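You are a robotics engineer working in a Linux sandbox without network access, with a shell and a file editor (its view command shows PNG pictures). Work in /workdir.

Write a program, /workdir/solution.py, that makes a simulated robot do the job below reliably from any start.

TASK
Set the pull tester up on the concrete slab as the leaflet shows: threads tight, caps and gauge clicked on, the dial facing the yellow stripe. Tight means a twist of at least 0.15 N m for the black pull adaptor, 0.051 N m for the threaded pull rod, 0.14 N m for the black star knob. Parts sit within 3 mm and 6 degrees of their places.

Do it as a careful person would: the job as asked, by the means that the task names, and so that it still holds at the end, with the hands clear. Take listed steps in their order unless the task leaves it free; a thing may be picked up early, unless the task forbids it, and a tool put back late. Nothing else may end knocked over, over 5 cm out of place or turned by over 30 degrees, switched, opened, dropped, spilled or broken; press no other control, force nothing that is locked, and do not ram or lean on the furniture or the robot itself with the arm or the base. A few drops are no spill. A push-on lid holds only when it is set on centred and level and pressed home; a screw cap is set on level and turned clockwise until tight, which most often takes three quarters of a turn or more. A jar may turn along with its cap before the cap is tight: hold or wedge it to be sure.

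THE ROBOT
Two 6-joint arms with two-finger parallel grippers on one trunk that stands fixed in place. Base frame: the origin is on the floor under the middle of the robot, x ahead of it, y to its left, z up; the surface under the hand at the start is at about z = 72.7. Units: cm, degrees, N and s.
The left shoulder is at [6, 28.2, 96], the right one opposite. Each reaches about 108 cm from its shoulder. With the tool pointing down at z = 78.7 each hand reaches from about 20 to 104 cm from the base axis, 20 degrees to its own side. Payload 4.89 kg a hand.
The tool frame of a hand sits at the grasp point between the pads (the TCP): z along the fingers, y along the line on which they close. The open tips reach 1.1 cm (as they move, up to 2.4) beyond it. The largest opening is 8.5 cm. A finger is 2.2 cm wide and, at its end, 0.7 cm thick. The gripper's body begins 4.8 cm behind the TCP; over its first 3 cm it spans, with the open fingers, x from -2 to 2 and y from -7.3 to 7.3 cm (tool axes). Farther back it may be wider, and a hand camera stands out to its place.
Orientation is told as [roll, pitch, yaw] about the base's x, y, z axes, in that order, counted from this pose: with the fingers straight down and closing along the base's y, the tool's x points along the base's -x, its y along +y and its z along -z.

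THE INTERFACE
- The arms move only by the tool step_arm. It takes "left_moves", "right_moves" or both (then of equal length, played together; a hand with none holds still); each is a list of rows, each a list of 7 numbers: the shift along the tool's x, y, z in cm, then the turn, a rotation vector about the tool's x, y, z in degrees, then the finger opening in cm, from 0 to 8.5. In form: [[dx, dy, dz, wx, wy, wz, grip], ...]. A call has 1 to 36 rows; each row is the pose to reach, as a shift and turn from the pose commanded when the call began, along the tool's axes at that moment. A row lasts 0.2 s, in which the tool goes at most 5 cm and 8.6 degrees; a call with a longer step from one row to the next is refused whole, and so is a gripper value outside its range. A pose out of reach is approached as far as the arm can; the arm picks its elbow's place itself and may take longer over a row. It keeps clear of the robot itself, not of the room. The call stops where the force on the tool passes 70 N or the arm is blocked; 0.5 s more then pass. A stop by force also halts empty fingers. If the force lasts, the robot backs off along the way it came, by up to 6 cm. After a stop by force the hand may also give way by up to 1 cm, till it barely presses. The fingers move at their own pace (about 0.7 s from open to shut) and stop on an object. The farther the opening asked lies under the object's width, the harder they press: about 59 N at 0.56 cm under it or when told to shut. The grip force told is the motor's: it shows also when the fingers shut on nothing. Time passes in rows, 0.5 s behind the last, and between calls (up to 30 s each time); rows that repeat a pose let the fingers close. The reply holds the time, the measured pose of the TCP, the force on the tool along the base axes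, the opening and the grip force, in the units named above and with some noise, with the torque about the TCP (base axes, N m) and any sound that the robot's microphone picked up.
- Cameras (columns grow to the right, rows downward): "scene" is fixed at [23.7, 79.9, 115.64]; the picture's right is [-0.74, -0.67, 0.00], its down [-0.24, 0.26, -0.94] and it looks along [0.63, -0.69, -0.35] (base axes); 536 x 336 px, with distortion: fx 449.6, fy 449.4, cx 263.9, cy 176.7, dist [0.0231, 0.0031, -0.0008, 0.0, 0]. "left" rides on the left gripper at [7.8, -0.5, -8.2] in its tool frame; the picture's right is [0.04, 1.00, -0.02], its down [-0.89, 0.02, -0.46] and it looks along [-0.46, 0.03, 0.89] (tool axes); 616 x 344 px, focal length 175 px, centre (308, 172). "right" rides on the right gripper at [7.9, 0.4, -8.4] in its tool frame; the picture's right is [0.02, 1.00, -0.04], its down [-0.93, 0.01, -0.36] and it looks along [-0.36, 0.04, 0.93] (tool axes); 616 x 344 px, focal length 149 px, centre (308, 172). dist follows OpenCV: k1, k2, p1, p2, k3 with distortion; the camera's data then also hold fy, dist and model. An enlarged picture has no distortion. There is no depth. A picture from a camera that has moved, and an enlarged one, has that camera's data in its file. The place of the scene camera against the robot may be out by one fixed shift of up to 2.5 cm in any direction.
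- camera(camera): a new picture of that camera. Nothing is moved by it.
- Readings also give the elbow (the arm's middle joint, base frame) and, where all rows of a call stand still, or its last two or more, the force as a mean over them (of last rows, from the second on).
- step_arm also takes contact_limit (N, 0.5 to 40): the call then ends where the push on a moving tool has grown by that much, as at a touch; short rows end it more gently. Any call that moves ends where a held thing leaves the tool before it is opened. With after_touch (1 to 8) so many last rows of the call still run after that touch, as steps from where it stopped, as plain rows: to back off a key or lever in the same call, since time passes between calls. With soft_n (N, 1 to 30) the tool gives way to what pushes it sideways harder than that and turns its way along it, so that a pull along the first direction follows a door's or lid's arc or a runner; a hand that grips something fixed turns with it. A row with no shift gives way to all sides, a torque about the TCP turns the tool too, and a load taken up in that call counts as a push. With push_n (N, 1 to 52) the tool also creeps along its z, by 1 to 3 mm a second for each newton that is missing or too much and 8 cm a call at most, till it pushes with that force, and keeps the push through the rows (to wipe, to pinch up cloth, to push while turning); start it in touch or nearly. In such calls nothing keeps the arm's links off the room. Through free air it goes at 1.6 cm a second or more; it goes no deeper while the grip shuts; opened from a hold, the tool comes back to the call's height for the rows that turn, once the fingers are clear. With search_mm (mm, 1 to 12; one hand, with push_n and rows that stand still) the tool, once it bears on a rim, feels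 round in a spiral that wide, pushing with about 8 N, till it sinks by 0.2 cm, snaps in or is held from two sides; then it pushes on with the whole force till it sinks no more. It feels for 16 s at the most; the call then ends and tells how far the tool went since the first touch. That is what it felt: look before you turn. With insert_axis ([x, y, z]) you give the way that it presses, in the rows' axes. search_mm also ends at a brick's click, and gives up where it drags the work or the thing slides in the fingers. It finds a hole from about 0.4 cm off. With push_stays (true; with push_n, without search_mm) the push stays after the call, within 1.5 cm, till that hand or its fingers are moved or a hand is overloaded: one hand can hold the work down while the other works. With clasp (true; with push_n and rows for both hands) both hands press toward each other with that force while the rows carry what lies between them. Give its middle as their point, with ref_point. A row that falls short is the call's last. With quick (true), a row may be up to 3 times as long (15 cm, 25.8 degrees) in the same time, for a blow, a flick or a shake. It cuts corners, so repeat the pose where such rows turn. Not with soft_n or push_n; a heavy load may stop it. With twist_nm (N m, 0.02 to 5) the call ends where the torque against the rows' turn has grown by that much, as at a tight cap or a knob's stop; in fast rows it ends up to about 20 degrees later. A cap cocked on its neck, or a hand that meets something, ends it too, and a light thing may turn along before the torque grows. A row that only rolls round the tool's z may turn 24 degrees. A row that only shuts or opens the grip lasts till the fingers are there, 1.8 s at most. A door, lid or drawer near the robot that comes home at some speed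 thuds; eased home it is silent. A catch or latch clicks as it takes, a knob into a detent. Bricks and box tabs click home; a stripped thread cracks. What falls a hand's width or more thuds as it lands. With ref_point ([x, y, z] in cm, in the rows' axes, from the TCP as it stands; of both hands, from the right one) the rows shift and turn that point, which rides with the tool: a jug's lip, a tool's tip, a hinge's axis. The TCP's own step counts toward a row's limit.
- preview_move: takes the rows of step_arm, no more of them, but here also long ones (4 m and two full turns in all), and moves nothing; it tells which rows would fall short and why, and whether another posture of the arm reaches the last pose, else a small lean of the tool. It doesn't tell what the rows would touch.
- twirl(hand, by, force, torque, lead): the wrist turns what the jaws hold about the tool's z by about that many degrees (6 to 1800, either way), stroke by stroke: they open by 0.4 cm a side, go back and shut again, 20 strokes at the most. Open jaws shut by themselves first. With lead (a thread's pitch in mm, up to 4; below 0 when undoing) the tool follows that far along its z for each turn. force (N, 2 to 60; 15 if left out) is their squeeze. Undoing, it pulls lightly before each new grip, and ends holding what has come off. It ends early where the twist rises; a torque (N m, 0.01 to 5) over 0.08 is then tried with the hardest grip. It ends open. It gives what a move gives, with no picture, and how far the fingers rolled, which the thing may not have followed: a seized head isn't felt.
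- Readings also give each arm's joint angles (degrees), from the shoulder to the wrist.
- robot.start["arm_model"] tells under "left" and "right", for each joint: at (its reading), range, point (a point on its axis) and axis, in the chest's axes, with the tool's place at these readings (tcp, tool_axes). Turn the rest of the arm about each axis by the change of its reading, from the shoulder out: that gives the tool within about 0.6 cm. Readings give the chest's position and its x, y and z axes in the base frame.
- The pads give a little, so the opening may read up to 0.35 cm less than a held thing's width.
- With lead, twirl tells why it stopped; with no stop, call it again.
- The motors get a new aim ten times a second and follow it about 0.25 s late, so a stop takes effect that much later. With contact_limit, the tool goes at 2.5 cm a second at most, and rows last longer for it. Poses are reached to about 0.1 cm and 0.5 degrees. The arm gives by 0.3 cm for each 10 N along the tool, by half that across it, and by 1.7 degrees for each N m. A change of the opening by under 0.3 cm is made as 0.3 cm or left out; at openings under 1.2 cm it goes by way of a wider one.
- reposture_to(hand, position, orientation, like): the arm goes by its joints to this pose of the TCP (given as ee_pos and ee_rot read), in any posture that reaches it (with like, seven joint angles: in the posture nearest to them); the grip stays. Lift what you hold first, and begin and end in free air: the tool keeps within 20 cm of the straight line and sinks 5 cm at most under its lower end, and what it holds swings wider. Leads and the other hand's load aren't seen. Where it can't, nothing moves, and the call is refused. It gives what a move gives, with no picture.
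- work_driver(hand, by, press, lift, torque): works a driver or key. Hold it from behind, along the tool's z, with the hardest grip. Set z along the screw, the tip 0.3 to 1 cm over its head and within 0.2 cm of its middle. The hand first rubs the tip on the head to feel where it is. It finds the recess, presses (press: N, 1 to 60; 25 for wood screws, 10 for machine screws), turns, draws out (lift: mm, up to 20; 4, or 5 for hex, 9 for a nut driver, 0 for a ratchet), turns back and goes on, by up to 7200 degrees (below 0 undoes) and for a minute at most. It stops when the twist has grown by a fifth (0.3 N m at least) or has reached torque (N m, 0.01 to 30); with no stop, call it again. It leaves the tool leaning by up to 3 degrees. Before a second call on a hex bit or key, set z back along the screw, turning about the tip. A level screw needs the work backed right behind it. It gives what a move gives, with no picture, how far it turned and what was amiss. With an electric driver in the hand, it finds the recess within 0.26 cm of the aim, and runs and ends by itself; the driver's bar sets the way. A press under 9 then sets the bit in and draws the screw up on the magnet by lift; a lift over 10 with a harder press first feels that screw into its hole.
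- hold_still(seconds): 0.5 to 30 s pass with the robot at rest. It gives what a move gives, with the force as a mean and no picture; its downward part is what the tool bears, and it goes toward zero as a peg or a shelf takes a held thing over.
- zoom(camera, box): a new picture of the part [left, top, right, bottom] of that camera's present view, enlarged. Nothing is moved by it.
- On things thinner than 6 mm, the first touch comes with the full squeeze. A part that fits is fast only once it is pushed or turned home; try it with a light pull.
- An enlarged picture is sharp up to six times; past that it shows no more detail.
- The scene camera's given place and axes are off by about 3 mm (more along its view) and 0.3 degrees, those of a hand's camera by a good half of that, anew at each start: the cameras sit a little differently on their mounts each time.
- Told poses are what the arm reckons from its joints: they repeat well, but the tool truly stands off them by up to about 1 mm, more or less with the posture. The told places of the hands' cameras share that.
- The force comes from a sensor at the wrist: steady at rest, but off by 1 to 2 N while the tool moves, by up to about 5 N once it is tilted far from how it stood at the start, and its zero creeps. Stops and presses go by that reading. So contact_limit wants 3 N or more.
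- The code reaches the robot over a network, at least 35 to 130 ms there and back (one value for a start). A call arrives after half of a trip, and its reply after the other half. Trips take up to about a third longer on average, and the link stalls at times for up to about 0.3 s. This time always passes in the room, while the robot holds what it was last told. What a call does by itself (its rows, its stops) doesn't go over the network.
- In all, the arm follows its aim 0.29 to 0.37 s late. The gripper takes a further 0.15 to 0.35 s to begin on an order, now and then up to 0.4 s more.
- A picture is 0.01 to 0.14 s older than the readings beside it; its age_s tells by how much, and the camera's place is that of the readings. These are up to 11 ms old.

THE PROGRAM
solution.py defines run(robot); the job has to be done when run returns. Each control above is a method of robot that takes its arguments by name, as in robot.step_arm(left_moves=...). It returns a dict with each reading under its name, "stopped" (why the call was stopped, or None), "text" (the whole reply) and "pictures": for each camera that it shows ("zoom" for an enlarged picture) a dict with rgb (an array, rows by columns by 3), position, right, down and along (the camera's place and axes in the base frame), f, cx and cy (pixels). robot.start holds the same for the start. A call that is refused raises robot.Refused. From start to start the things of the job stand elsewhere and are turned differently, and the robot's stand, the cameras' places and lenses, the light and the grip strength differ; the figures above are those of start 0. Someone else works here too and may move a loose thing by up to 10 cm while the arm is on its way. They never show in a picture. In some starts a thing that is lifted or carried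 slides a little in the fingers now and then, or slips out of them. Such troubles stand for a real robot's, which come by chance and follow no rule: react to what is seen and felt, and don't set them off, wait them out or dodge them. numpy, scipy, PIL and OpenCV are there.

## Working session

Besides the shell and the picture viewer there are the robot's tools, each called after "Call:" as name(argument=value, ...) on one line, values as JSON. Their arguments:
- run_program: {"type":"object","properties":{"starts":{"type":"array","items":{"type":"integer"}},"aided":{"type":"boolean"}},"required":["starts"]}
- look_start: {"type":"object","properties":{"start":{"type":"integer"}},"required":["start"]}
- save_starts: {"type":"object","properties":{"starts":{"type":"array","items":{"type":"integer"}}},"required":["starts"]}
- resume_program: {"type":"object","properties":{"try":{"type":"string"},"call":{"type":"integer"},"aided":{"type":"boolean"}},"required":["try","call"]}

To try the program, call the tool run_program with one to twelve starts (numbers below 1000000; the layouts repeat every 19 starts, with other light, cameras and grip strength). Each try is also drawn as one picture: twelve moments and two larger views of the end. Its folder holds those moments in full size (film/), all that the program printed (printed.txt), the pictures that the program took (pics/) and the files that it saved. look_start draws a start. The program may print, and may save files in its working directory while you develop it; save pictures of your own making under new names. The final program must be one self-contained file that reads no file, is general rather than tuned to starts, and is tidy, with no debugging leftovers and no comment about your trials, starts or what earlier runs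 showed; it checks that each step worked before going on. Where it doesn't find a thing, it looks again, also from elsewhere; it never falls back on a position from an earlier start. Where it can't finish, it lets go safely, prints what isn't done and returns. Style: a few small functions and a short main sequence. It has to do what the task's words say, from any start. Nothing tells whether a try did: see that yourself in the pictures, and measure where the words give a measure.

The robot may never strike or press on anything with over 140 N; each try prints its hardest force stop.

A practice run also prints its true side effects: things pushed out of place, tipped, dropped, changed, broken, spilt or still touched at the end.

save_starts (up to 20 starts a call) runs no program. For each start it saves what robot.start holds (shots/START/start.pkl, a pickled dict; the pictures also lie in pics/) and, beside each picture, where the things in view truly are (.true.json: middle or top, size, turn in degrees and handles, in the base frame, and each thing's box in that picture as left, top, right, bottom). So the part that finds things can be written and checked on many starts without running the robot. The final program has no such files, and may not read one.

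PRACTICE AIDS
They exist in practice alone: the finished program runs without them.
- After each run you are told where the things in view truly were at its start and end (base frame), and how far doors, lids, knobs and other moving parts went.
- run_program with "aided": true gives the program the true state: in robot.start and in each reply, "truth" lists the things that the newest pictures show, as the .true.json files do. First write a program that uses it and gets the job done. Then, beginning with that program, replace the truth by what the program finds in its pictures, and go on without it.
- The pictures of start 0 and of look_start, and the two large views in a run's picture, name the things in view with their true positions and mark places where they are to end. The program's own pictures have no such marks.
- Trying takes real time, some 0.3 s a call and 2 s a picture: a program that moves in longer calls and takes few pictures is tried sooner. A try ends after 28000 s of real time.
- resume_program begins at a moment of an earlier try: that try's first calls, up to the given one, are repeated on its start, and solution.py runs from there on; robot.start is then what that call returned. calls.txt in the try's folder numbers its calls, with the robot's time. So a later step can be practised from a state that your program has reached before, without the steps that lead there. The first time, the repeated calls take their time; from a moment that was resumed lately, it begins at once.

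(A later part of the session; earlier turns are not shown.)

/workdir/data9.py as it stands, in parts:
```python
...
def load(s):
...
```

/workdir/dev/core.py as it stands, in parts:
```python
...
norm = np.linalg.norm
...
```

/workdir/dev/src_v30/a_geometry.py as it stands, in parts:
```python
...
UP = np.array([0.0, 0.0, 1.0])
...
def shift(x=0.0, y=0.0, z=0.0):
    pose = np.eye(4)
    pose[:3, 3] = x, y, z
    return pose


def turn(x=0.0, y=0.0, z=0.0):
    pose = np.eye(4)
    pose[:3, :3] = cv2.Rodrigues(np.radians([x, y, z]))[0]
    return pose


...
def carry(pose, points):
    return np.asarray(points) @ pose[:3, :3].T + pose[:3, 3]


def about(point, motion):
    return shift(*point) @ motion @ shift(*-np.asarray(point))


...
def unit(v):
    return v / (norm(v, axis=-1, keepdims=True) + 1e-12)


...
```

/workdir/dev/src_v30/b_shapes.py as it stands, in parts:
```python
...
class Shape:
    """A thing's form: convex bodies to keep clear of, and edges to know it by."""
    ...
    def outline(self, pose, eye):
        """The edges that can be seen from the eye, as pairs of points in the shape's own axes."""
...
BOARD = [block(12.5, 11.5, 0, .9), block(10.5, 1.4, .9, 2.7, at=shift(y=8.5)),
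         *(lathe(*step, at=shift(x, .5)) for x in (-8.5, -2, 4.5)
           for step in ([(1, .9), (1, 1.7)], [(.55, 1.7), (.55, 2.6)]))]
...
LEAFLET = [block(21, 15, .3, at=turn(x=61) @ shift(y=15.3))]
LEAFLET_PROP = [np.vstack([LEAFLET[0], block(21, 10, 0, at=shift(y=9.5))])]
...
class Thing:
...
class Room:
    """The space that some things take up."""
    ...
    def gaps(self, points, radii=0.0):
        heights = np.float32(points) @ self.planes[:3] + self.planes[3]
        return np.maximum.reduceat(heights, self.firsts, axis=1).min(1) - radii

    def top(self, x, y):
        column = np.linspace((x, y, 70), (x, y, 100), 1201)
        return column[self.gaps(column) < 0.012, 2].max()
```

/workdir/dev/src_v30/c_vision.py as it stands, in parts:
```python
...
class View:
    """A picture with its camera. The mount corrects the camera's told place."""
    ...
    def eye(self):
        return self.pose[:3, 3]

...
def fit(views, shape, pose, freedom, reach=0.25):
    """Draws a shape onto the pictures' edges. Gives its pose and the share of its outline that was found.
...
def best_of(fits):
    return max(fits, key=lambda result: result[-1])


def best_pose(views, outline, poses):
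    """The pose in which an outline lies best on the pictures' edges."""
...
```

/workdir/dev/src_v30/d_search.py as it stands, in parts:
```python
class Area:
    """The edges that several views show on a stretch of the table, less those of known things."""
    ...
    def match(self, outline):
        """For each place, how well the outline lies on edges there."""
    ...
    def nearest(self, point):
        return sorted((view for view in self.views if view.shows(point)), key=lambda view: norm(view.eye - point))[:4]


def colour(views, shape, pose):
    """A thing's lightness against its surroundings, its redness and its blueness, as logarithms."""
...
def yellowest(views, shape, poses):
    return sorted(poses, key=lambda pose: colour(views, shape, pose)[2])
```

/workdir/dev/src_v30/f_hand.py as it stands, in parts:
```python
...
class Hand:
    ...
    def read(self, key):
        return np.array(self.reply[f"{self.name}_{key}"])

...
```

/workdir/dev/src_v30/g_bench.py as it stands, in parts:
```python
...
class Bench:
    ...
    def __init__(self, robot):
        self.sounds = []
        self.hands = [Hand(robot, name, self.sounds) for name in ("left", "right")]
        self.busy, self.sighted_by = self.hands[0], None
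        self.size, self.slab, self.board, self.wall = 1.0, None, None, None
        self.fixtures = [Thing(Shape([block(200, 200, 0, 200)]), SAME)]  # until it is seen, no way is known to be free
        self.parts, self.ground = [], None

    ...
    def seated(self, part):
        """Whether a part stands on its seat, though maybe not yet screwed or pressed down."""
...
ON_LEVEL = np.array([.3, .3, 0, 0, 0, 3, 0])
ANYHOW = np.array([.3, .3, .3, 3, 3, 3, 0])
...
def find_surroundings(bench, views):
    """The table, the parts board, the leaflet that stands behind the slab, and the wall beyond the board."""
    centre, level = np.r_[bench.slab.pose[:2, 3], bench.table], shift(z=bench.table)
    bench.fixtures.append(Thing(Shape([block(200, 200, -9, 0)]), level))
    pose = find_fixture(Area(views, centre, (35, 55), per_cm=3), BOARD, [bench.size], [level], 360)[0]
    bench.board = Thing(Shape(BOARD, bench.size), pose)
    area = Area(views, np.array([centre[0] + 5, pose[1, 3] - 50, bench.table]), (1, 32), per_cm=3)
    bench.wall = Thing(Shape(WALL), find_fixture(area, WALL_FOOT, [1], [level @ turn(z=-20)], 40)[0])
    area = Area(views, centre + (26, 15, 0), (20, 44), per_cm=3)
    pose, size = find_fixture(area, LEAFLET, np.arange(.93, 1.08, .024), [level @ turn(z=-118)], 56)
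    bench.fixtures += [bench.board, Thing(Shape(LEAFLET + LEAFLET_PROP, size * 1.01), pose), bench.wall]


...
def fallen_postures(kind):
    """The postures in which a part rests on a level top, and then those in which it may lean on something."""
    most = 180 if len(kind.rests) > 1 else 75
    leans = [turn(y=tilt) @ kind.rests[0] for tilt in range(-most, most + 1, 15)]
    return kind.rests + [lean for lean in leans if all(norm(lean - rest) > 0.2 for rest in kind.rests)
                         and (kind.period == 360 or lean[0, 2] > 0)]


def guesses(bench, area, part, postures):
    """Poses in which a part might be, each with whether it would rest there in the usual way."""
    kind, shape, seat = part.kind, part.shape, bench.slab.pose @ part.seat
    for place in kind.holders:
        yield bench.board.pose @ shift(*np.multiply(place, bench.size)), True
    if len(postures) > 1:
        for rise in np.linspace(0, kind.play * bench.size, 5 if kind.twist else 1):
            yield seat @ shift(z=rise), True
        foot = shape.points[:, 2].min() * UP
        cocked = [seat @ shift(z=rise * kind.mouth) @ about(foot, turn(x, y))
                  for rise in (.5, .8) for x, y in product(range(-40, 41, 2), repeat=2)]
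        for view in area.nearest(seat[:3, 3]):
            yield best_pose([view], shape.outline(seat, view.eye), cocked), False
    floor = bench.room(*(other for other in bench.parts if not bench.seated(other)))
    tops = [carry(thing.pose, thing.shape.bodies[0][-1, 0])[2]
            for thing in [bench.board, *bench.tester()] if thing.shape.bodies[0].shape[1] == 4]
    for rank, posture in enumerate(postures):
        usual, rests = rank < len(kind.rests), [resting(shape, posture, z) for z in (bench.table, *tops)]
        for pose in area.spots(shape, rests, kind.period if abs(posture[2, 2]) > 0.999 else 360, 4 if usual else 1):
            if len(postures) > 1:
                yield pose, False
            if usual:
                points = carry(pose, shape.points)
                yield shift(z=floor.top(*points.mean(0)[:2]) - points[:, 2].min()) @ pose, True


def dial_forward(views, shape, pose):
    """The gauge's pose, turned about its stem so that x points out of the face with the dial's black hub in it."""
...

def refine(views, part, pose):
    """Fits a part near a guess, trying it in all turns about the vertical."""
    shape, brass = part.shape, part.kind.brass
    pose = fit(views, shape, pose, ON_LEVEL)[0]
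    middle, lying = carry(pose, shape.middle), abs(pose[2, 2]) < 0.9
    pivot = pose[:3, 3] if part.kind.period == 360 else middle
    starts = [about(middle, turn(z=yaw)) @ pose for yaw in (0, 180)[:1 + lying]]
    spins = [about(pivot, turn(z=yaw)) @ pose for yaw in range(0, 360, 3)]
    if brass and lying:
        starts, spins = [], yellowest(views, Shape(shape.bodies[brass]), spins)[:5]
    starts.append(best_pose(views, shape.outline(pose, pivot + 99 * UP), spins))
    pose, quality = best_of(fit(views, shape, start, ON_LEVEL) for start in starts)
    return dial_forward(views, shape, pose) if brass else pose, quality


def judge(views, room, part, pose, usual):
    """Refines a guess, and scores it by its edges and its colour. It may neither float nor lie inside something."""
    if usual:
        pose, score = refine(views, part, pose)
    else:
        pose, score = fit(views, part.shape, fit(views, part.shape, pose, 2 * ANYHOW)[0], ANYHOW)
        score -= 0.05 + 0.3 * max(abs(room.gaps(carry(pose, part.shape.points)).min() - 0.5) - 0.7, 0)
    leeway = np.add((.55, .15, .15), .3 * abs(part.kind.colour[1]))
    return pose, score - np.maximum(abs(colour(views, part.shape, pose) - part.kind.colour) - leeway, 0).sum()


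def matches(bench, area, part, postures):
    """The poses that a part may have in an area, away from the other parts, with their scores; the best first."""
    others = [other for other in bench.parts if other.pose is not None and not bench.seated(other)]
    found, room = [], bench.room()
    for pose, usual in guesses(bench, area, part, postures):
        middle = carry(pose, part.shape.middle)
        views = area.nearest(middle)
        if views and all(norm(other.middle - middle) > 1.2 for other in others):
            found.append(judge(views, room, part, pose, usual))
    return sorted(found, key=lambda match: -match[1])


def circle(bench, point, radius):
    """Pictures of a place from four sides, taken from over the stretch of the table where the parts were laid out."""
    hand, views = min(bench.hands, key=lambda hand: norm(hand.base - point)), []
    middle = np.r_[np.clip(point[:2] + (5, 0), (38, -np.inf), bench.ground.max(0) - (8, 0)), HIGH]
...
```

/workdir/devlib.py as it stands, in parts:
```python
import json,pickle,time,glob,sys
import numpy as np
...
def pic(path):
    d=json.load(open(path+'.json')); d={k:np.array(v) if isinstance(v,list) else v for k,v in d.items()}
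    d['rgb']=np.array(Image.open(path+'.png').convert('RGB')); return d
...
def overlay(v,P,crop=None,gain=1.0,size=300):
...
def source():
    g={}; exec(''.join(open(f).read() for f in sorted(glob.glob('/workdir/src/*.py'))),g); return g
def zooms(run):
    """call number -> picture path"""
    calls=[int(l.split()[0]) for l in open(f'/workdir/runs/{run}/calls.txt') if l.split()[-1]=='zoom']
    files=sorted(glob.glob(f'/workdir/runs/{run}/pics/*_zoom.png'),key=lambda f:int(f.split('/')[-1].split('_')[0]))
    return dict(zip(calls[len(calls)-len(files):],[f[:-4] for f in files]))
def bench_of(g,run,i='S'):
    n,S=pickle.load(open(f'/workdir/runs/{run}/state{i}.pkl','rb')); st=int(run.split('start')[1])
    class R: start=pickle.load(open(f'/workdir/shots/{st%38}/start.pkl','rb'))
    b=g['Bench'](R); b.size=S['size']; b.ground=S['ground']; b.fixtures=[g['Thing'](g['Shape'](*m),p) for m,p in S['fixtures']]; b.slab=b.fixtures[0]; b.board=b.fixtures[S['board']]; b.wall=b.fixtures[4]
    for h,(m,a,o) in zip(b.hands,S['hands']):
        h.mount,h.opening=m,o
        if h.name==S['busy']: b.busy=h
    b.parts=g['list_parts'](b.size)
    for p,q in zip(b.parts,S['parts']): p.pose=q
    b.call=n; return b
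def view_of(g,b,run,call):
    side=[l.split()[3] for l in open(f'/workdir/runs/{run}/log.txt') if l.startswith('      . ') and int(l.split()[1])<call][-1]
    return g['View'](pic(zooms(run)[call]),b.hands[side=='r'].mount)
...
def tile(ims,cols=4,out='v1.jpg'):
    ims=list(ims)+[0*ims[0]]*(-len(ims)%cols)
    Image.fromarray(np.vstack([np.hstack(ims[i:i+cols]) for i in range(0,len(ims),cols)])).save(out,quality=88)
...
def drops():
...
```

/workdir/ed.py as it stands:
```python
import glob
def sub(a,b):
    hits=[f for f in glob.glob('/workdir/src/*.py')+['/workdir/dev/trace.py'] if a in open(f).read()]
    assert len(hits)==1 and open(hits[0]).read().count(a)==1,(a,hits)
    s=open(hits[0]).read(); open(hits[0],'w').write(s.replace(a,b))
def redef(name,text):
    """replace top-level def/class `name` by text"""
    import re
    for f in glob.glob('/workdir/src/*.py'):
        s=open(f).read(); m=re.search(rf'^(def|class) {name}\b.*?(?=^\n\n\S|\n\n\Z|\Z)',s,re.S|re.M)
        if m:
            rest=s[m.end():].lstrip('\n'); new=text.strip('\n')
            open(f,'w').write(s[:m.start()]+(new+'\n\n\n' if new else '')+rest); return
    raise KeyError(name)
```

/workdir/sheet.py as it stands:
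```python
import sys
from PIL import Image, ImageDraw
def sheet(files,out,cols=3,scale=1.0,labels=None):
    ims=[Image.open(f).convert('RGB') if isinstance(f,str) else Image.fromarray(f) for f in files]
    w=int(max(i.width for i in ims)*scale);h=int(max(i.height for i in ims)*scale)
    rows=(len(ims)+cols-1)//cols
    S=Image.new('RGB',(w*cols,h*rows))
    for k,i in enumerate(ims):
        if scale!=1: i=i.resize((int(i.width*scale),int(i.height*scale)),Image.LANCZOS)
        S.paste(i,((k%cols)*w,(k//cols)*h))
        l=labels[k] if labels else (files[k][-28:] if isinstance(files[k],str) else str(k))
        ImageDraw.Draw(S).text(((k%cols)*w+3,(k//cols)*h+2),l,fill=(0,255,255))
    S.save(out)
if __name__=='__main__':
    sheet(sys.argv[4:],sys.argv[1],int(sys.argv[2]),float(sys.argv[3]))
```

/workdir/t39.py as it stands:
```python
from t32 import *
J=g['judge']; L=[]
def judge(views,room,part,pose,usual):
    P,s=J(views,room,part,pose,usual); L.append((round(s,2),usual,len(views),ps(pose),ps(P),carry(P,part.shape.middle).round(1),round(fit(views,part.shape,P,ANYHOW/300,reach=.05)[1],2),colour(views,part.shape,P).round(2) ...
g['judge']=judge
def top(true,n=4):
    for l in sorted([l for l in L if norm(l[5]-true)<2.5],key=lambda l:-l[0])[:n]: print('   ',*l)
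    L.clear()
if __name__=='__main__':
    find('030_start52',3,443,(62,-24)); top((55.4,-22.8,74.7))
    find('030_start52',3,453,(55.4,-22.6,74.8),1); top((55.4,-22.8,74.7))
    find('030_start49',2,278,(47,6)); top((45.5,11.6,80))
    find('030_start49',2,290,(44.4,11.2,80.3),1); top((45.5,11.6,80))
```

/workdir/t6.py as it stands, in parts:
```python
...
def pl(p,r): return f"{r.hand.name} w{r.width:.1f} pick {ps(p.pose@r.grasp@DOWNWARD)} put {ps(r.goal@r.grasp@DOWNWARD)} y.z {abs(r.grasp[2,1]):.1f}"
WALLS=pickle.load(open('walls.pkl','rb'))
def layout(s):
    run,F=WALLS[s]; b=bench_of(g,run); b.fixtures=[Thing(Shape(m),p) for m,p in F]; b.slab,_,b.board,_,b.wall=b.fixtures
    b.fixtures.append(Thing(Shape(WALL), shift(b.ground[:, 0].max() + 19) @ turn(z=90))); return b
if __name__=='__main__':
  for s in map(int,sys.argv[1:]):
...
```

```bash
cd /workdir && python3 - <<'E'
from ed import *
sub("self.size, self.slab, self.board, self.wall = 1.0, None, None, None","self.size, self.slab, self.board, self.leaflet, self.wall = 1.0, None, None, None, None")
sub('''    bench.fixtures += [bench.board, Thing(Shape(LEAFLET + LEAFLET_PROP, size * 1.01), pose), bench.wall]
''','''    bench.leaflet = Thing(Shape(LEAFLET + LEAFLET_PROP, size * 1.01), pose)
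    bench.fixtures += [bench.board, bench.leaflet, bench.wall]
''')
sub("b.wall=b.fixtures[4]","b.leaflet,b.wall=b.fixtures[3:5]")
sub("floor = bench.room(*(other","floor = bench.room(bench.leaflet, *(other")
sub('''    def top(self, x, y):''','''    def hides(self, points, eye):
        """The share of the points that can't be seen from the eye."""
        return np.any([self.gaps(points + far * unit(eye - points)) < 0 for far in range(2, 14)], axis=0).mean()

    def top(self, x, y):''')
redef('refine','''
def refine(views, part, pose):
    """Fits a part near a guess, trying it in all turns about the vertical and, if it lies, shifted lengthwise."""
    shape, brass = part.shape, part.kind.brass
    pose = fit(views, shape, pose, ON_LEVEL)[0]
    middle, lying, along = carry(pose, shape.middle), abs(pose[2, 2]) < 0.9, pose[:2, 2]
    pivot = pose[:3, 3] if part.kind.period == 360 else middle
    trials = [[about(pivot, turn(z=yaw)) @ pose for yaw in range(0, 360, 3)]]
    if lying and brass:
        trials = [yellowest(views, Shape(shape.bodies[brass]), trials[0])[:5]]
    elif lying:
        trials += [[shift(*along * mm / 10) @ about(middle, turn(z=yaw)) @ pose for mm in range(-15, 16)]
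                   for yaw in (0, 180)]
    starts = [pose] + [best_pose(views, shape.outline(pose, pivot + 99 * UP), poses) for poses in trials]
    pose, quality = best_of(fit(views, shape, start, ON_LEVEL) for start in starts)
    return dial_forward(views, shape, pose) if brass else pose, quality
''')
redef('judge','''
def judge(views, room, part, pose, usual):
    """Refines a guess, and scores it by its edges and its colour. It may neither float nor lie inside something."""
    shape = part.shape
    pose, score = refine(views, part, pose) if usual else (fit(views, shape, pose, 2 * ANYHOW)[0], -np.inf)
    free, quality = fit(views, shape, pose, ANYHOW)
    points = carry(free, shape.points)
    if usual and abs(points - carry(pose, shape.points)).max() < 0.3:
        score = max(score, quality)
    quality -= 0.05 + 0.3 * max(abs(room.gaps(points).min() - 0.5) - 0.7, 0)
    pose, score = best_of([(pose, score), (free, quality)])
    leeway = np.add((.55, .15, .15), .3 * abs(part.kind.colour[1]))
    return pose, score - np.maximum(abs(colour(views, shape, pose) - part.kind.colour) - leeway, 0).sum()
''')
redef('matches','''
def matches(bench, area, part, postures):
    """The poses that a part may have in an area, away from other things, with their scores; the best first."""
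    others = [other for other in bench.parts if other.pose is not None and not bench.seated(other)]
    found, room, leaflet = [], bench.room(bench.leaflet), Room([bench.leaflet])
    for pose, usual in guesses(bench, area, part, postures):
        middle = carry(pose, part.shape.middle)
        views = area.nearest(middle)
        if views and all(norm(other.middle - middle) > 1.2 for other in others):
            hidden = [room.hides(carry(pose, part.shape.points[::7]), view.eye) for view in views]
            views = [view for view, share in zip(views, hidden) if share < max(sorted(hidden)[:2]) + 0.15]
            pose, score = judge(views, room, part, pose, usual)
            found.append((pose, score + 0.5 * min(0, 0.1 + leaflet.gaps(carry(pose, part.shape.points)).min())))
    return sorted(found, key=lambda match: -match[1])
''')
s=open('devlib.py').read().replace("b.wall=b.fixtures[4]","b.leaflet,b.wall=b.fixtures[3:5]").replace("'/workdir/src/*.py'","os.environ.get('SRC','/workdir/src')+'/*.py'").replace("import json,","import os,json,"); open('devlib.py','w').write(s)
s=open('t6.py').read().replace("b.slab,_,b.board,_,b.wall","b.slab,_,b.board,b.leaflet,b.wall"); open('t6.py','w').write(s)
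E
cat > t40.py <<'E'
"""t40.py TAG HALF [ks]: finder benchmark"""
from devlib import *
g=source(); globals().update({k:v for k,v in g.items() if k[0]!='_'})
cv2.setNumThreads(1); W=pickle.load(open('walls.pkl','rb'))
EXTRA=[('030_start52',3,443,453,(62,-24),(55.4,-22.7,74.8)),('030_start49',2,278,290,(47,6),(45.5,11.6,80)),('030_start54',10,723,731,(63,0),(61.8,-4.8,74.2))]
def cases(half):
    for k,r in enumerate(drops()+EXTRA):
        if (k not in KS if KS else k%2!=half): continue
        if type(r) is tuple:
            run,i,c1,c2,pt,true=r; b=bench_of(g,run,i); z=sorted(zooms(run)); b.parts[i].pose=None
            yield k,b,b.parts[i],*[[view_of(g,b,run,n) for n in [n for n in z if n<=c][-4:]] for c in (c1,c2)],pt,np.array(true); continue
        if any(l[3] and norm(np.subtract(l[3]['centre'],r['true']['centre']))>.3 for l in r['looks']): continue
        pickle.dump((0,r['state']),open(f"runs/{r['run']}/stateD{half}.pkl",'wb')); b=bench_of(g,r['run'],f'D{half}'); z=zooms(r['run']); b.board.shape=Shape(BOARD,b.size)
        m=b.hands[r['looks'][0][0]=='right'].mount; L=W[r['s']][1][3]; b.leaflet.shape=Shape(L[0]); b.leaflet.pose=L[1]
        yield k,b,b.parts[r['i']],[View(pic(z[l[1]]),m) for l in r['looks']],[View(pic(z[l[2]]),m) for l in r['looks'] if l[2]!=l[1]],r['point'][:2],np.array(r['true']['centre'])
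KS=list(map(int,sys.argv[3:]))
if __name__=='__main__':
  out={}
  for k,b,p,V,Z,pt,true in cases(int(sys.argv[2])):
    t=time.time(); known=[b.slab,b.board]+[o for o in b.parts if o.pose is not None]; r=p.shape.radius+2; F=fallen_postures(p.kind)
    res=[matches(b,A,p,F) for A in (Area(V,np.r_[pt,b.table],(18,24),5,known),Area(Z or V,true+.3,r,40/r,known))]
    out[k]=(p.name,[[(q,norm(carry(P,p.shape.middle)-true),P) for P,q in f] for f in res],time.time()-t)
    pickle.dump(out,open(f'bench_{sys.argv[1]}{sys.argv[2]}.pkl','wb'))
E
cat > t41.py <<'E'
import pickle,sys,numpy as np
R={t:{**pickle.load(open(f'bench_{t}0.pkl','rb')),**pickle.load(open(f'bench_{t}1.pkl','rb'))} for t in sys.argv[1:]}
def row(e):
    n,(w,c),t=e; return max([q for q,d,P in w if d<2],default=0),max([q for q,d,P in w if d>=2],default=0),c[0][0] if c else 0,c[0][1] if c else 9,np.degrees(np.arccos(np.clip(c[0][2][2,2],-1,1))) if c else 0
ks=sorted(set.intersection(*map(set,R.values())))
for t,r in R.items():
    a=np.array([row(r[k]) for k in ks]); print(t,len(a),'true',np.median(a[:,0]).round(2),'false',np.percentile(a[:,1],[50,90,100]).round(2),'false wins',(a[:,1]>a[:,0]).sum(),'close',np.percentile(a[:,2],[0,10,50]).round(2),'off',(a[:,3]>.4).sum(),'time',np.mean([r[k][2] for k in ks]).round(1))
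for k in ks:
    rows=[row(r[k]) for r in R.values()]
    if any(x[1]>x[0] or x[2]<.36 or x[3]>.4 for x in rows): print(k,list(R.values())[0][k][0],' | '.join('w %.2f f %.2f c %.2f d %.1f t %.0f'%x for x in rows))
E
export OMP_NUM_THREADS=1 OPENBLAS_NUM_THREADS=1; for h in 0 1; do (python3 t40.py new $h; SRC=/workdir/dev/src_v30 python3 t40.py old $h) > o$((h+1)).txt 2>&1 & done; wait; cat o1.txt o2.txt; python3 t41.py old new
```

```text
Still running in the background as job /tmp/bash_jobs.1000/f159c3219237 (pid 12287).
```

```bash
cd /workdir && python3 t41.py new; cat o1.txt o2.txt; sleep 560
```

```text
new 131 true 0.61 false [0.26 0.37 0.84] false wins 11 close [-4.03  0.37  0.63] off 11 time 15.7
8 load cell w -0.02 f 0.26 c 0.13 d 2.2 t 43
18 bridge w 0.00 f 0.36 c 0.81 d 0.2 t 180
21 load cell w 0.37 f 0.18 c 0.31 d 0.1 t 27
23 ball cage w 0.35 f 0.37 c 0.55 d 0.1 t 35
24 washer w 0.68 f 0.43 c 0.71 d 0.7 t 2
66 leg w 0.00 f 0.26 c 0.57 d 0.1 t 100
86 washer w 0.51 f 0.83 c 0.63 d 0.2 t 26
88 gauge w 0.33 f 0.25 c 0.09 d 1.5 t 16
106 leg w 0.35 f 0.18 c 0.26 d 0.5 t 92
107 leg w 0.38 f 0.18 c 0.32 d 0.5 t 90
109 cap w 0.44 f 0.32 c 0.28 d 0.3 t 118
116 pull rod w 0.00 f 0.23 c 0.52 d 0.2 t 92
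117 leg w 0.00 f 0.18 c -4.03 d 7.1 t 29
121 cap w 0.00 f 0.72 c -0.24 d 3.6 t 180
122 load cell w 0.67 f 0.30 c 0.64 d 1.3 t 0
123 washer w 0.24 f 0.84 c 0.18 d 0.2 t 0
125 washer w 0.26 f 0.84 c 0.24 d 13.1 t 0
126 star knob w 0.00 f 0.30 c -0.17 d 1.3 t 0
128 leg w 0.36 f 0.08 c 0.33 d 0.2 t 90
129 pull rod w 0.25 f 0.24 c 0.25 d 1.1 t 92
```

```bash
cd /workdir && python3 t41.py old new; python3 t39.py; cat > t42.py <<'E'
import sys; tag=sys.argv[1]; sys.argv=['','x','0']+sys.argv[2:]
from t40 import *
R={**pickle.load(open(f'bench_{tag}0.pkl','rb')),**pickle.load(open(f'bench_{tag}1.pkl','rb'))}; ims=[]
for k,b,p,V,Z,pt,true in cases(0):
    P=R[k][1][1][0][2]; print(k,p.name,true,pt,len(Z))
    for v in ((Z or V)*3)[0:3:2]:
        im=overlay(v,carry(P,p.shape.outline(P,v.eye)[::2,0]),1.8,1.4,210); cv2.putText(im,str(k),(3,16),0,.6,(255,255,0),2); ims.append(im)
tile(ims,6)
E
python3 t42.py new 8 21 24 88 106 107 109 122 123 125 126 128
```

```text
old 131 true 0.61 false [0.27 0.39 0.83] false wins 11 close [-4.03  0.39  0.62] off 9 time 13.4
new 131 true 0.61 false [0.26 0.37 0.84] false wins 11 close [-4.03  0.37  0.63] off 11 time 15.7
8 load cell w 0.61 f 0.26 c 0.54 d 0.2 t 0 | w -0.02 f 0.26 c 0.13 d 2.2 t 43
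18 bridge w 0.00 f 0.36 c 0.79 d 0.2 t 180 | w 0.00 f 0.36 c 0.81 d 0.2 t 180
21 load cell w 0.33 f 0.18 c 0.31 d 0.1 t 27 | w 0.37 f 0.18 c 0.31 d 0.1 t 27
23 ball cage w 0.35 f 0.37 c 0.55 d 0.1 t 35 | w 0.35 f 0.37 c 0.55 d 0.1 t 35
24 washer w 0.68 f 0.43 c 0.71 d 0.7 t 2 | w 0.68 f 0.43 c 0.71 d 0.7 t 2
66 leg w 0.00 f 0.24 c 0.57 d 0.1 t 100 | w 0.00 f 0.26 c 0.57 d 0.1 t 100
86 washer w 0.51 f 0.82 c 0.63 d 0.2 t 26 | w 0.51 f 0.83 c 0.63 d 0.2 t 26
88 gauge w 0.38 f 0.25 c 0.22 d 2.2 t 90 | w 0.33 f 0.25 c 0.09 d 1.5 t 16
106 leg w 0.34 f 0.28 c 0.23 d 0.5 t 90 | w 0.35 f 0.18 c 0.26 d 0.5 t 92
107 leg w 0.38 f 0.16 c 0.25 d 0.3 t 90 | w 0.38 f 0.18 c 0.32 d 0.5 t 90
109 cap w 0.44 f 0.32 c 0.28 d 0.3 t 118 | w 0.44 f 0.32 c 0.28 d 0.3 t 118
116 pull rod w 0.00 f 0.23 c 0.52 d 0.2 t 92 | w 0.00 f 0.23 c 0.52 d 0.2 t 92
117 leg w 0.00 f 0.18 c -4.03 d 7.1 t 29 | w 0.00 f 0.18 c -4.03 d 7.1 t 29
121 cap w 0.00 f 0.69 c -0.25 d 3.6 t 180 | w 0.00 f 0.72 c -0.24 d 3.6 t 180
122 load cell w 0.67 f 0.30 c 0.64 d 1.3 t 0 | w 0.67 f 0.30 c 0.64 d 1.3 t 0
123 washer w 0.24 f 0.83 c 0.18 d 0.2 t 0 | w 0.24 f 0.84 c 0.18 d 0.2 t 0
125 washer w 0.26 f 0.79 c 0.24 d 13.1 t 0 | w 0.26 f 0.84 c 0.24 d 13.1 t 0
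126 star knob w 0.00 f 0.30 c -0.17 d 1.3 t 0 | w 0.00 f 0.30 c -0.17 d 1.3 t 0
128 leg w 0.37 f 0.29 c 0.25 d 0.2 t 90 | w 0.36 f 0.08 c 0.33 d 0.2 t 90
129 pull rod w 0.24 f 0.43 c 0.25 d 2.0 t 92 | w 0.25 f 0.24 c 0.25 d 1.1 t 92
030_start52 leg (np.float64(0.36), array([ 55.5, -22.3,  74.8]), '90') (np.float64(0.18), array([ 55.3, -22.7,  75.8]), '85') 11 s
    0.36 True 2 [ 60.1 -22.5  74.8] yaw 179 tilt 90 [ 60.4 -22.4  74.8] yaw 179 tilt 90 [ 55.5 -22.3  74.8] 0.36 [ 0.04 -0.01 -0.06] -0.3
    0.18 False 2 [ 60.1 -22.5  75.8] yaw 179 tilt 90 [ 60.2 -22.4  75.4] yaw 134 tilt 85 [ 55.3 -22.7  75.8] 0.25 [ 0.01  0.   -0.06] -0.2
030_start52 leg (np.float64(0.5), array([ 55.5, -22.8,  74.7]), '89') (np.float64(0.28), array([ 55.4, -23.5,  74.8]), '90') 5 s
    0.5 True 2 [ 60.1 -22.2  74.8] yaw -177 tilt 90 [ 60.4 -23.   74.6] yaw -113 tilt 89 [ 55.5 -22.8  74.7] 0.55 [-0.05  0.   -0.07] -0.17
    0.28 False 2 [ 60.1 -22.2  75.8] yaw -177 tilt 90 [ 60.4 -22.5  74.8] yaw 78 tilt 90 [ 55.5 -22.6  74.8] 0.33 [-0.05  0.   -0.07] -0.17
    0.28 True 4 [ 59.1 -23.6  74.8] yaw 179 tilt 90 [ 60.3 -23.7  74.8] yaw 178 tilt 90 [ 55.4 -23.5  74.8] 0.27 [-0.17  0.04 -0.13] -0.01
    0.19 False 3 [ 59.  -22.7  79. ] yaw -2 tilt 120 [ 59.1 -23.   79.5] yaw 10 tilt 121 [ 55.  -22.8  76.9] 0.24 [-0.08  0.   -0.07] 0.24
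030_start49 pull rod (np.float64(0.25), array([44.6, 11.3, 80.3]), '92') (np.float64(0.24), array([46.3,  7.1, 79.5]), '90') 13 s
    0.25 True 4 [38.9 11.3 80.5] yaw 179 tilt 92 [38.9 11.6 80.5] yaw 176 tilt 92 [44.6 11.3 80.3] 0.24 [0.01 0.15 0.02] 0.15
    0.2 False 4 [38.9 11.3 80.5] yaw 179 tilt 92 [38.9 11.6 80.3] yaw -92 tilt 90 [44.5 11.3 80.3] 0.25 [0.01 0.15 0.02] 0.22
    0.19 False 4 [39.4 11.6 83.3] yaw 177 tilt 107 [39.2 11.9 82.9] yaw -151 tilt 104 [44.7 11.4 81.5] 0.23 [0.06 0.15 0.03] 0.6
030_start49 pull rod (np.float64(0.24), array([40.1,  8.6, 79. ]), '92') (np.float64(0.21), array([44.6, 11.2, 80.3]), '92') 11 s
    0.21 True 4 [38.9 11.2 80.5] yaw 180 tilt 92 [38.9 11.6 80.5] yaw 176 tilt 92 [44.6 11.2 80.3] 0.19 [-0.05  0.15  0.02] 0.15
    0.16 False 4 [38.9 11.2 80.5] yaw 180 tilt 92 [38.9 11.6 80.3] yaw 104 tilt 90 [44.6 11.2 80.2] 0.21 [-0.06  0.15  0.02] 0.18
    0.15 False 4 [39.4 12.2 83.3] yaw 174 tilt 107 [39.4 12.4 82.9] yaw 177 tilt 105 [44.8 11.6 81.4] 0.2 [0.   0.15 0.03] 0.75
    0.07 False 4 [39.  11.3 78.9] yaw -1 tilt 77 [39.1 11.5 79.2] yaw 47 tilt 80 [44.7 11.3 80.2] 0.16 [-0.03  0.15  0.02] -0.37
8 load cell [66.9  9.8 74. ] [62.88  9.5 ] 4
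21 load cell [72.4 13.2 82. ] [73.49 15.45] 4
24 washer [ 75.4 -11.2  74.9] [75.73 -8.7 ] 4
88 gauge [82.3  5.9 74.5] [ 70.52 -10.45] 4
106 leg [ 62.1 -12.9  75.8] [70.98 -9.13] 4
107 leg [53.7 -8.7 75. ] [66.8 -2.7] 4
109 cap [ 49.9 -19.3  74.9] [53.24 -1.58] 4
122 load cell [70.  31.  73.9] [72.99 29.58] 4
123 washer [ 61.1 -21.1  74.4] [62.37 -4.94] 4
125 washer [ 61.  -27.7  74.4] [ 62.  -10.3] 4
126 star knob [ 57.6 -39.2  74.1] [ 58.98 -26.49] 4
128 leg [ 55.4 -22.7  74.8] (62, -24) 4
```

View /workdir/v1.jpg

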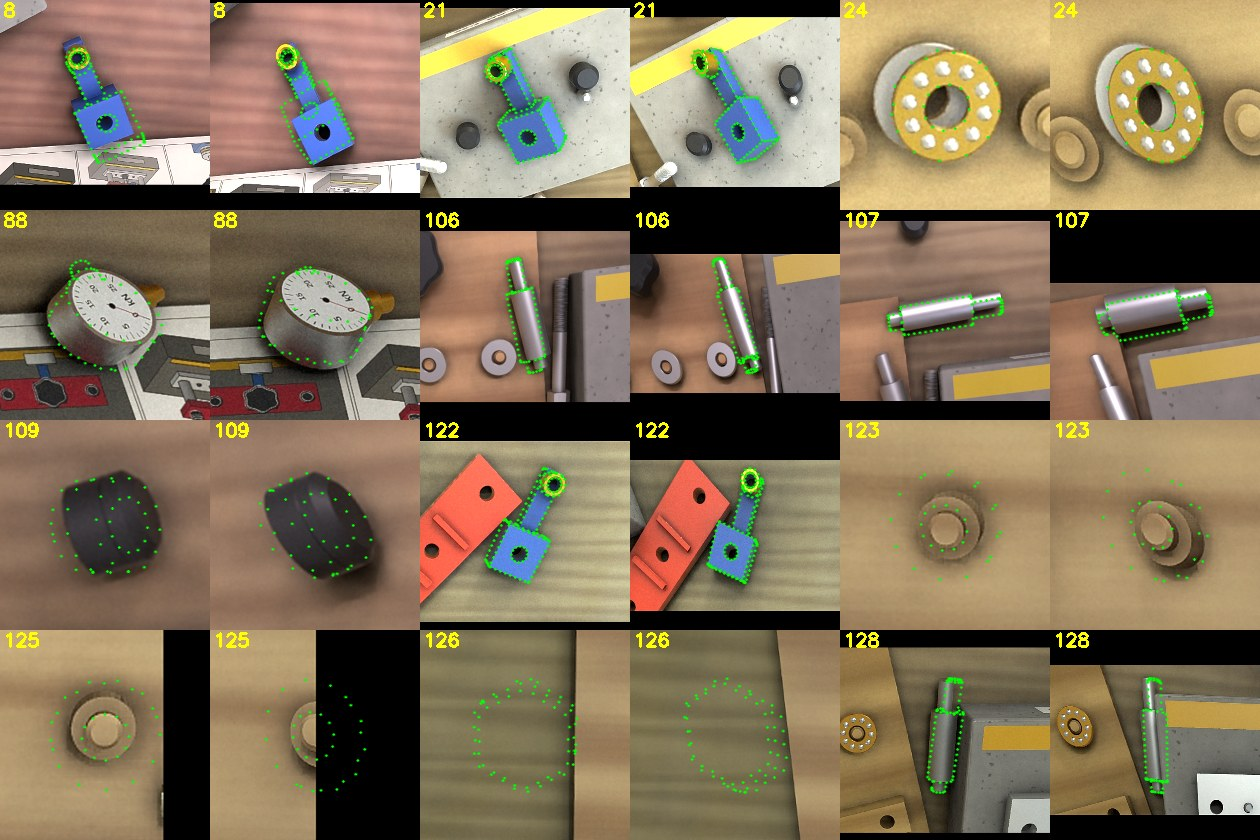

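```bash
cd /workdir && wc -l src/*.py && diff -r dev/src_v30 src; cat ed.py build.py
```

```text
   67 src/a_geometry.py
  180 src/b_shapes.py
  124 src/c_vision.py
   70 src/d_search.py
   40 src/e_calib.py
  172 src/f_hand.py
  343 src/g_bench.py
  283 src/h_handle.py
  227 src/i_job.py
 1506 total
diff -r dev/src_v30/b_shapes.py src/b_shapes.py
171a172,175
>     def hides(self, points, eye):
>         """The share of the points that can't be seen from the eye."""
>         return np.any([self.gaps(points + far * unit(eye - points)) < 0 for far in range(2, 14)], axis=0).mean()
> 
diff -r dev/src_v30/g_bench.py src/g_bench.py
10c10
<         self.size, self.slab, self.board, self.wall = 1.0, None, None, None
---
>         self.size, self.slab, self.board, self.leaflet, self.wall = 1.0, None, None, None, None
181c181,182
<     bench.fixtures += [bench.board, Thing(Shape(LEAFLET + LEAFLET_PROP, size * 1.01), pose), bench.wall]
---
>     bench.leaflet = Thing(Shape(LEAFLET + LEAFLET_PROP, size * 1.01), pose)
>     bench.fixtures += [bench.board, bench.leaflet, bench.wall]
211c212
<     floor = bench.room(*(other for other in bench.parts if not bench.seated(other)))
---
>     floor = bench.room(bench.leaflet, *(other for other in bench.parts if not bench.seated(other)))
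234c235
<     """Fits a part near a guess, trying it in all turns about the vertical."""
---
>     """Fits a part near a guess, trying it in all turns about the vertical and, if it lies, shifted lengthwise."""
237c238
<     middle, lying = carry(pose, shape.middle), abs(pose[2, 2]) < 0.9
---
>     middle, lying, along = carry(pose, shape.middle), abs(pose[2, 2]) < 0.9, pose[:2, 2]
239,243c240,246
<     starts = [about(middle, turn(z=yaw)) @ pose for yaw in (0, 180)[:1 + lying]]
<     spins = [about(pivot, turn(z=yaw)) @ pose for yaw in range(0, 360, 3)]
<     if brass and lying:
<         starts, spins = [], yellowest(views, Shape(shape.bodies[brass]), spins)[:5]
<     starts.append(best_pose(views, shape.outline(pose, pivot + 99 * UP), spins))
---
>     trials = [[about(pivot, turn(z=yaw)) @ pose for yaw in range(0, 360, 3)]]
>     if lying and brass:
>         trials = [yellowest(views, Shape(shape.bodies[brass]), trials[0])[:5]]
>     elif lying:
>         trials += [[shift(*along * mm / 10) @ about(middle, turn(z=yaw)) @ pose for mm in range(-15, 16)]
>                    for yaw in (0, 180)]
>     starts = [pose] + [best_pose(views, shape.outline(pose, pivot + 99 * UP), poses) for poses in trials]
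250,254c253,260
<     if usual:
<         pose, score = refine(views, part, pose)
<     else:
<         pose, score = fit(views, part.shape, fit(views, part.shape, pose, 2 * ANYHOW)[0], ANYHOW)
<         score -= 0.05 + 0.3 * max(abs(room.gaps(carry(pose, part.shape.points)).min() - 0.5) - 0.7, 0)
---
>     shape = part.shape
>     pose, score = refine(views, part, pose) if usual else (fit(views, shape, pose, 2 * ANYHOW)[0], -np.inf)
>     free, quality = fit(views, shape, pose, ANYHOW)
>     points = carry(free, shape.points)
>     if usual and abs(points - carry(pose, shape.points)).max() < 0.3:
>         score = max(score, quality)
>     quality -= 0.05 + 0.3 * max(abs(room.gaps(points).min() - 0.5) - 0.7, 0)
>     pose, score = best_of([(pose, score), (free, quality)])
256c262
<     return pose, score - np.maximum(abs(colour(views, part.shape, pose) - part.kind.colour) - leeway, 0).sum()
---
>     return pose, score - np.maximum(abs(colour(views, shape, pose) - part.kind.colour) - leeway, 0).sum()
260c266
<     """The poses that a part may have in an area, away from the other parts, with their scores; the best first."""
---
>     """The poses that a part may have in an area, away from other things, with their scores; the best first."""
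262c268
<     found, room = [], bench.room()
---
>     found, room, leaflet = [], bench.room(bench.leaflet), Room([bench.leaflet])
267c273,276
<             found.append(judge(views, room, part, pose, usual))
---
>             hidden = [room.hides(carry(pose, part.shape.points[::7]), view.eye) for view in views]
>             views = [view for view, share in zip(views, hidden) if share < max(sorted(hidden)[:2]) + 0.15]
>             pose, score = judge(views, room, part, pose, usual)
>             found.append((pose, score + 0.5 * min(0, 0.1 + leaflet.gaps(carry(pose, part.shape.points)).min())))
import glob
def sub(a,b):
    hits=[f for f in glob.glob('/workdir/src/*.py')+['/workdir/dev/trace.py'] if a in open(f).read()]
    assert len(hits)==1 and open(hits[0]).read().count(a)==1,(a,hits)
    s=open(hits[0]).read(); open(hits[0],'w').write(s.replace(a,b))
def redef(name,text):
    """replace top-level def/class `name` by text"""
    import re
    for f in glob.glob('/workdir/src/*.py'):
        s=open(f).read(); m=re.search(rf'^(def|class) {name}\b.*?(?=^\n\n\S|\n\n\Z|\Z)',s,re.S|re.M)
        if m:
            rest=s[m.end():].lstrip('\n'); new=text.strip('\n')
            open(f,'w').write(s[:m.start()]+(new+'\n\n\n' if new else '')+rest); return
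    raise KeyError(name)
"""build.py [final] [stop=N] [resume=TRY:STEP] [extra=file]"""
import sys,glob,pickle,base64,zlib
A=dict(a.split('=') if '=' in a else (a,1) for a in sys.argv[1:])
s=''.join(open(f).read() for f in sorted(glob.glob('/workdir/src/*.py')))
if 'final' not in A:
    R=None; n=0
    if 'resume' in A:
        t,i=A['resume'].split(':'); n,S=pickle.load(open(f'/workdir/runs/{t}/state{i}.pkl','rb')); R=base64.b64encode(zlib.compress(pickle.dumps((-1 if i=='S' else int(i),S)))); print('resume',t,'call',n)
    s+=f"\nSTOP_AT={A.get('stop',99)}\nRESUME={R!r}\nCALL0={n}\n"+open('/workdir/dev/trace.py').read()
    if 'extra' in A: s+=open(A['extra']).read()
compile(s,'solution.py','exec'); open('/workdir/solution.py','w').write(s)
```

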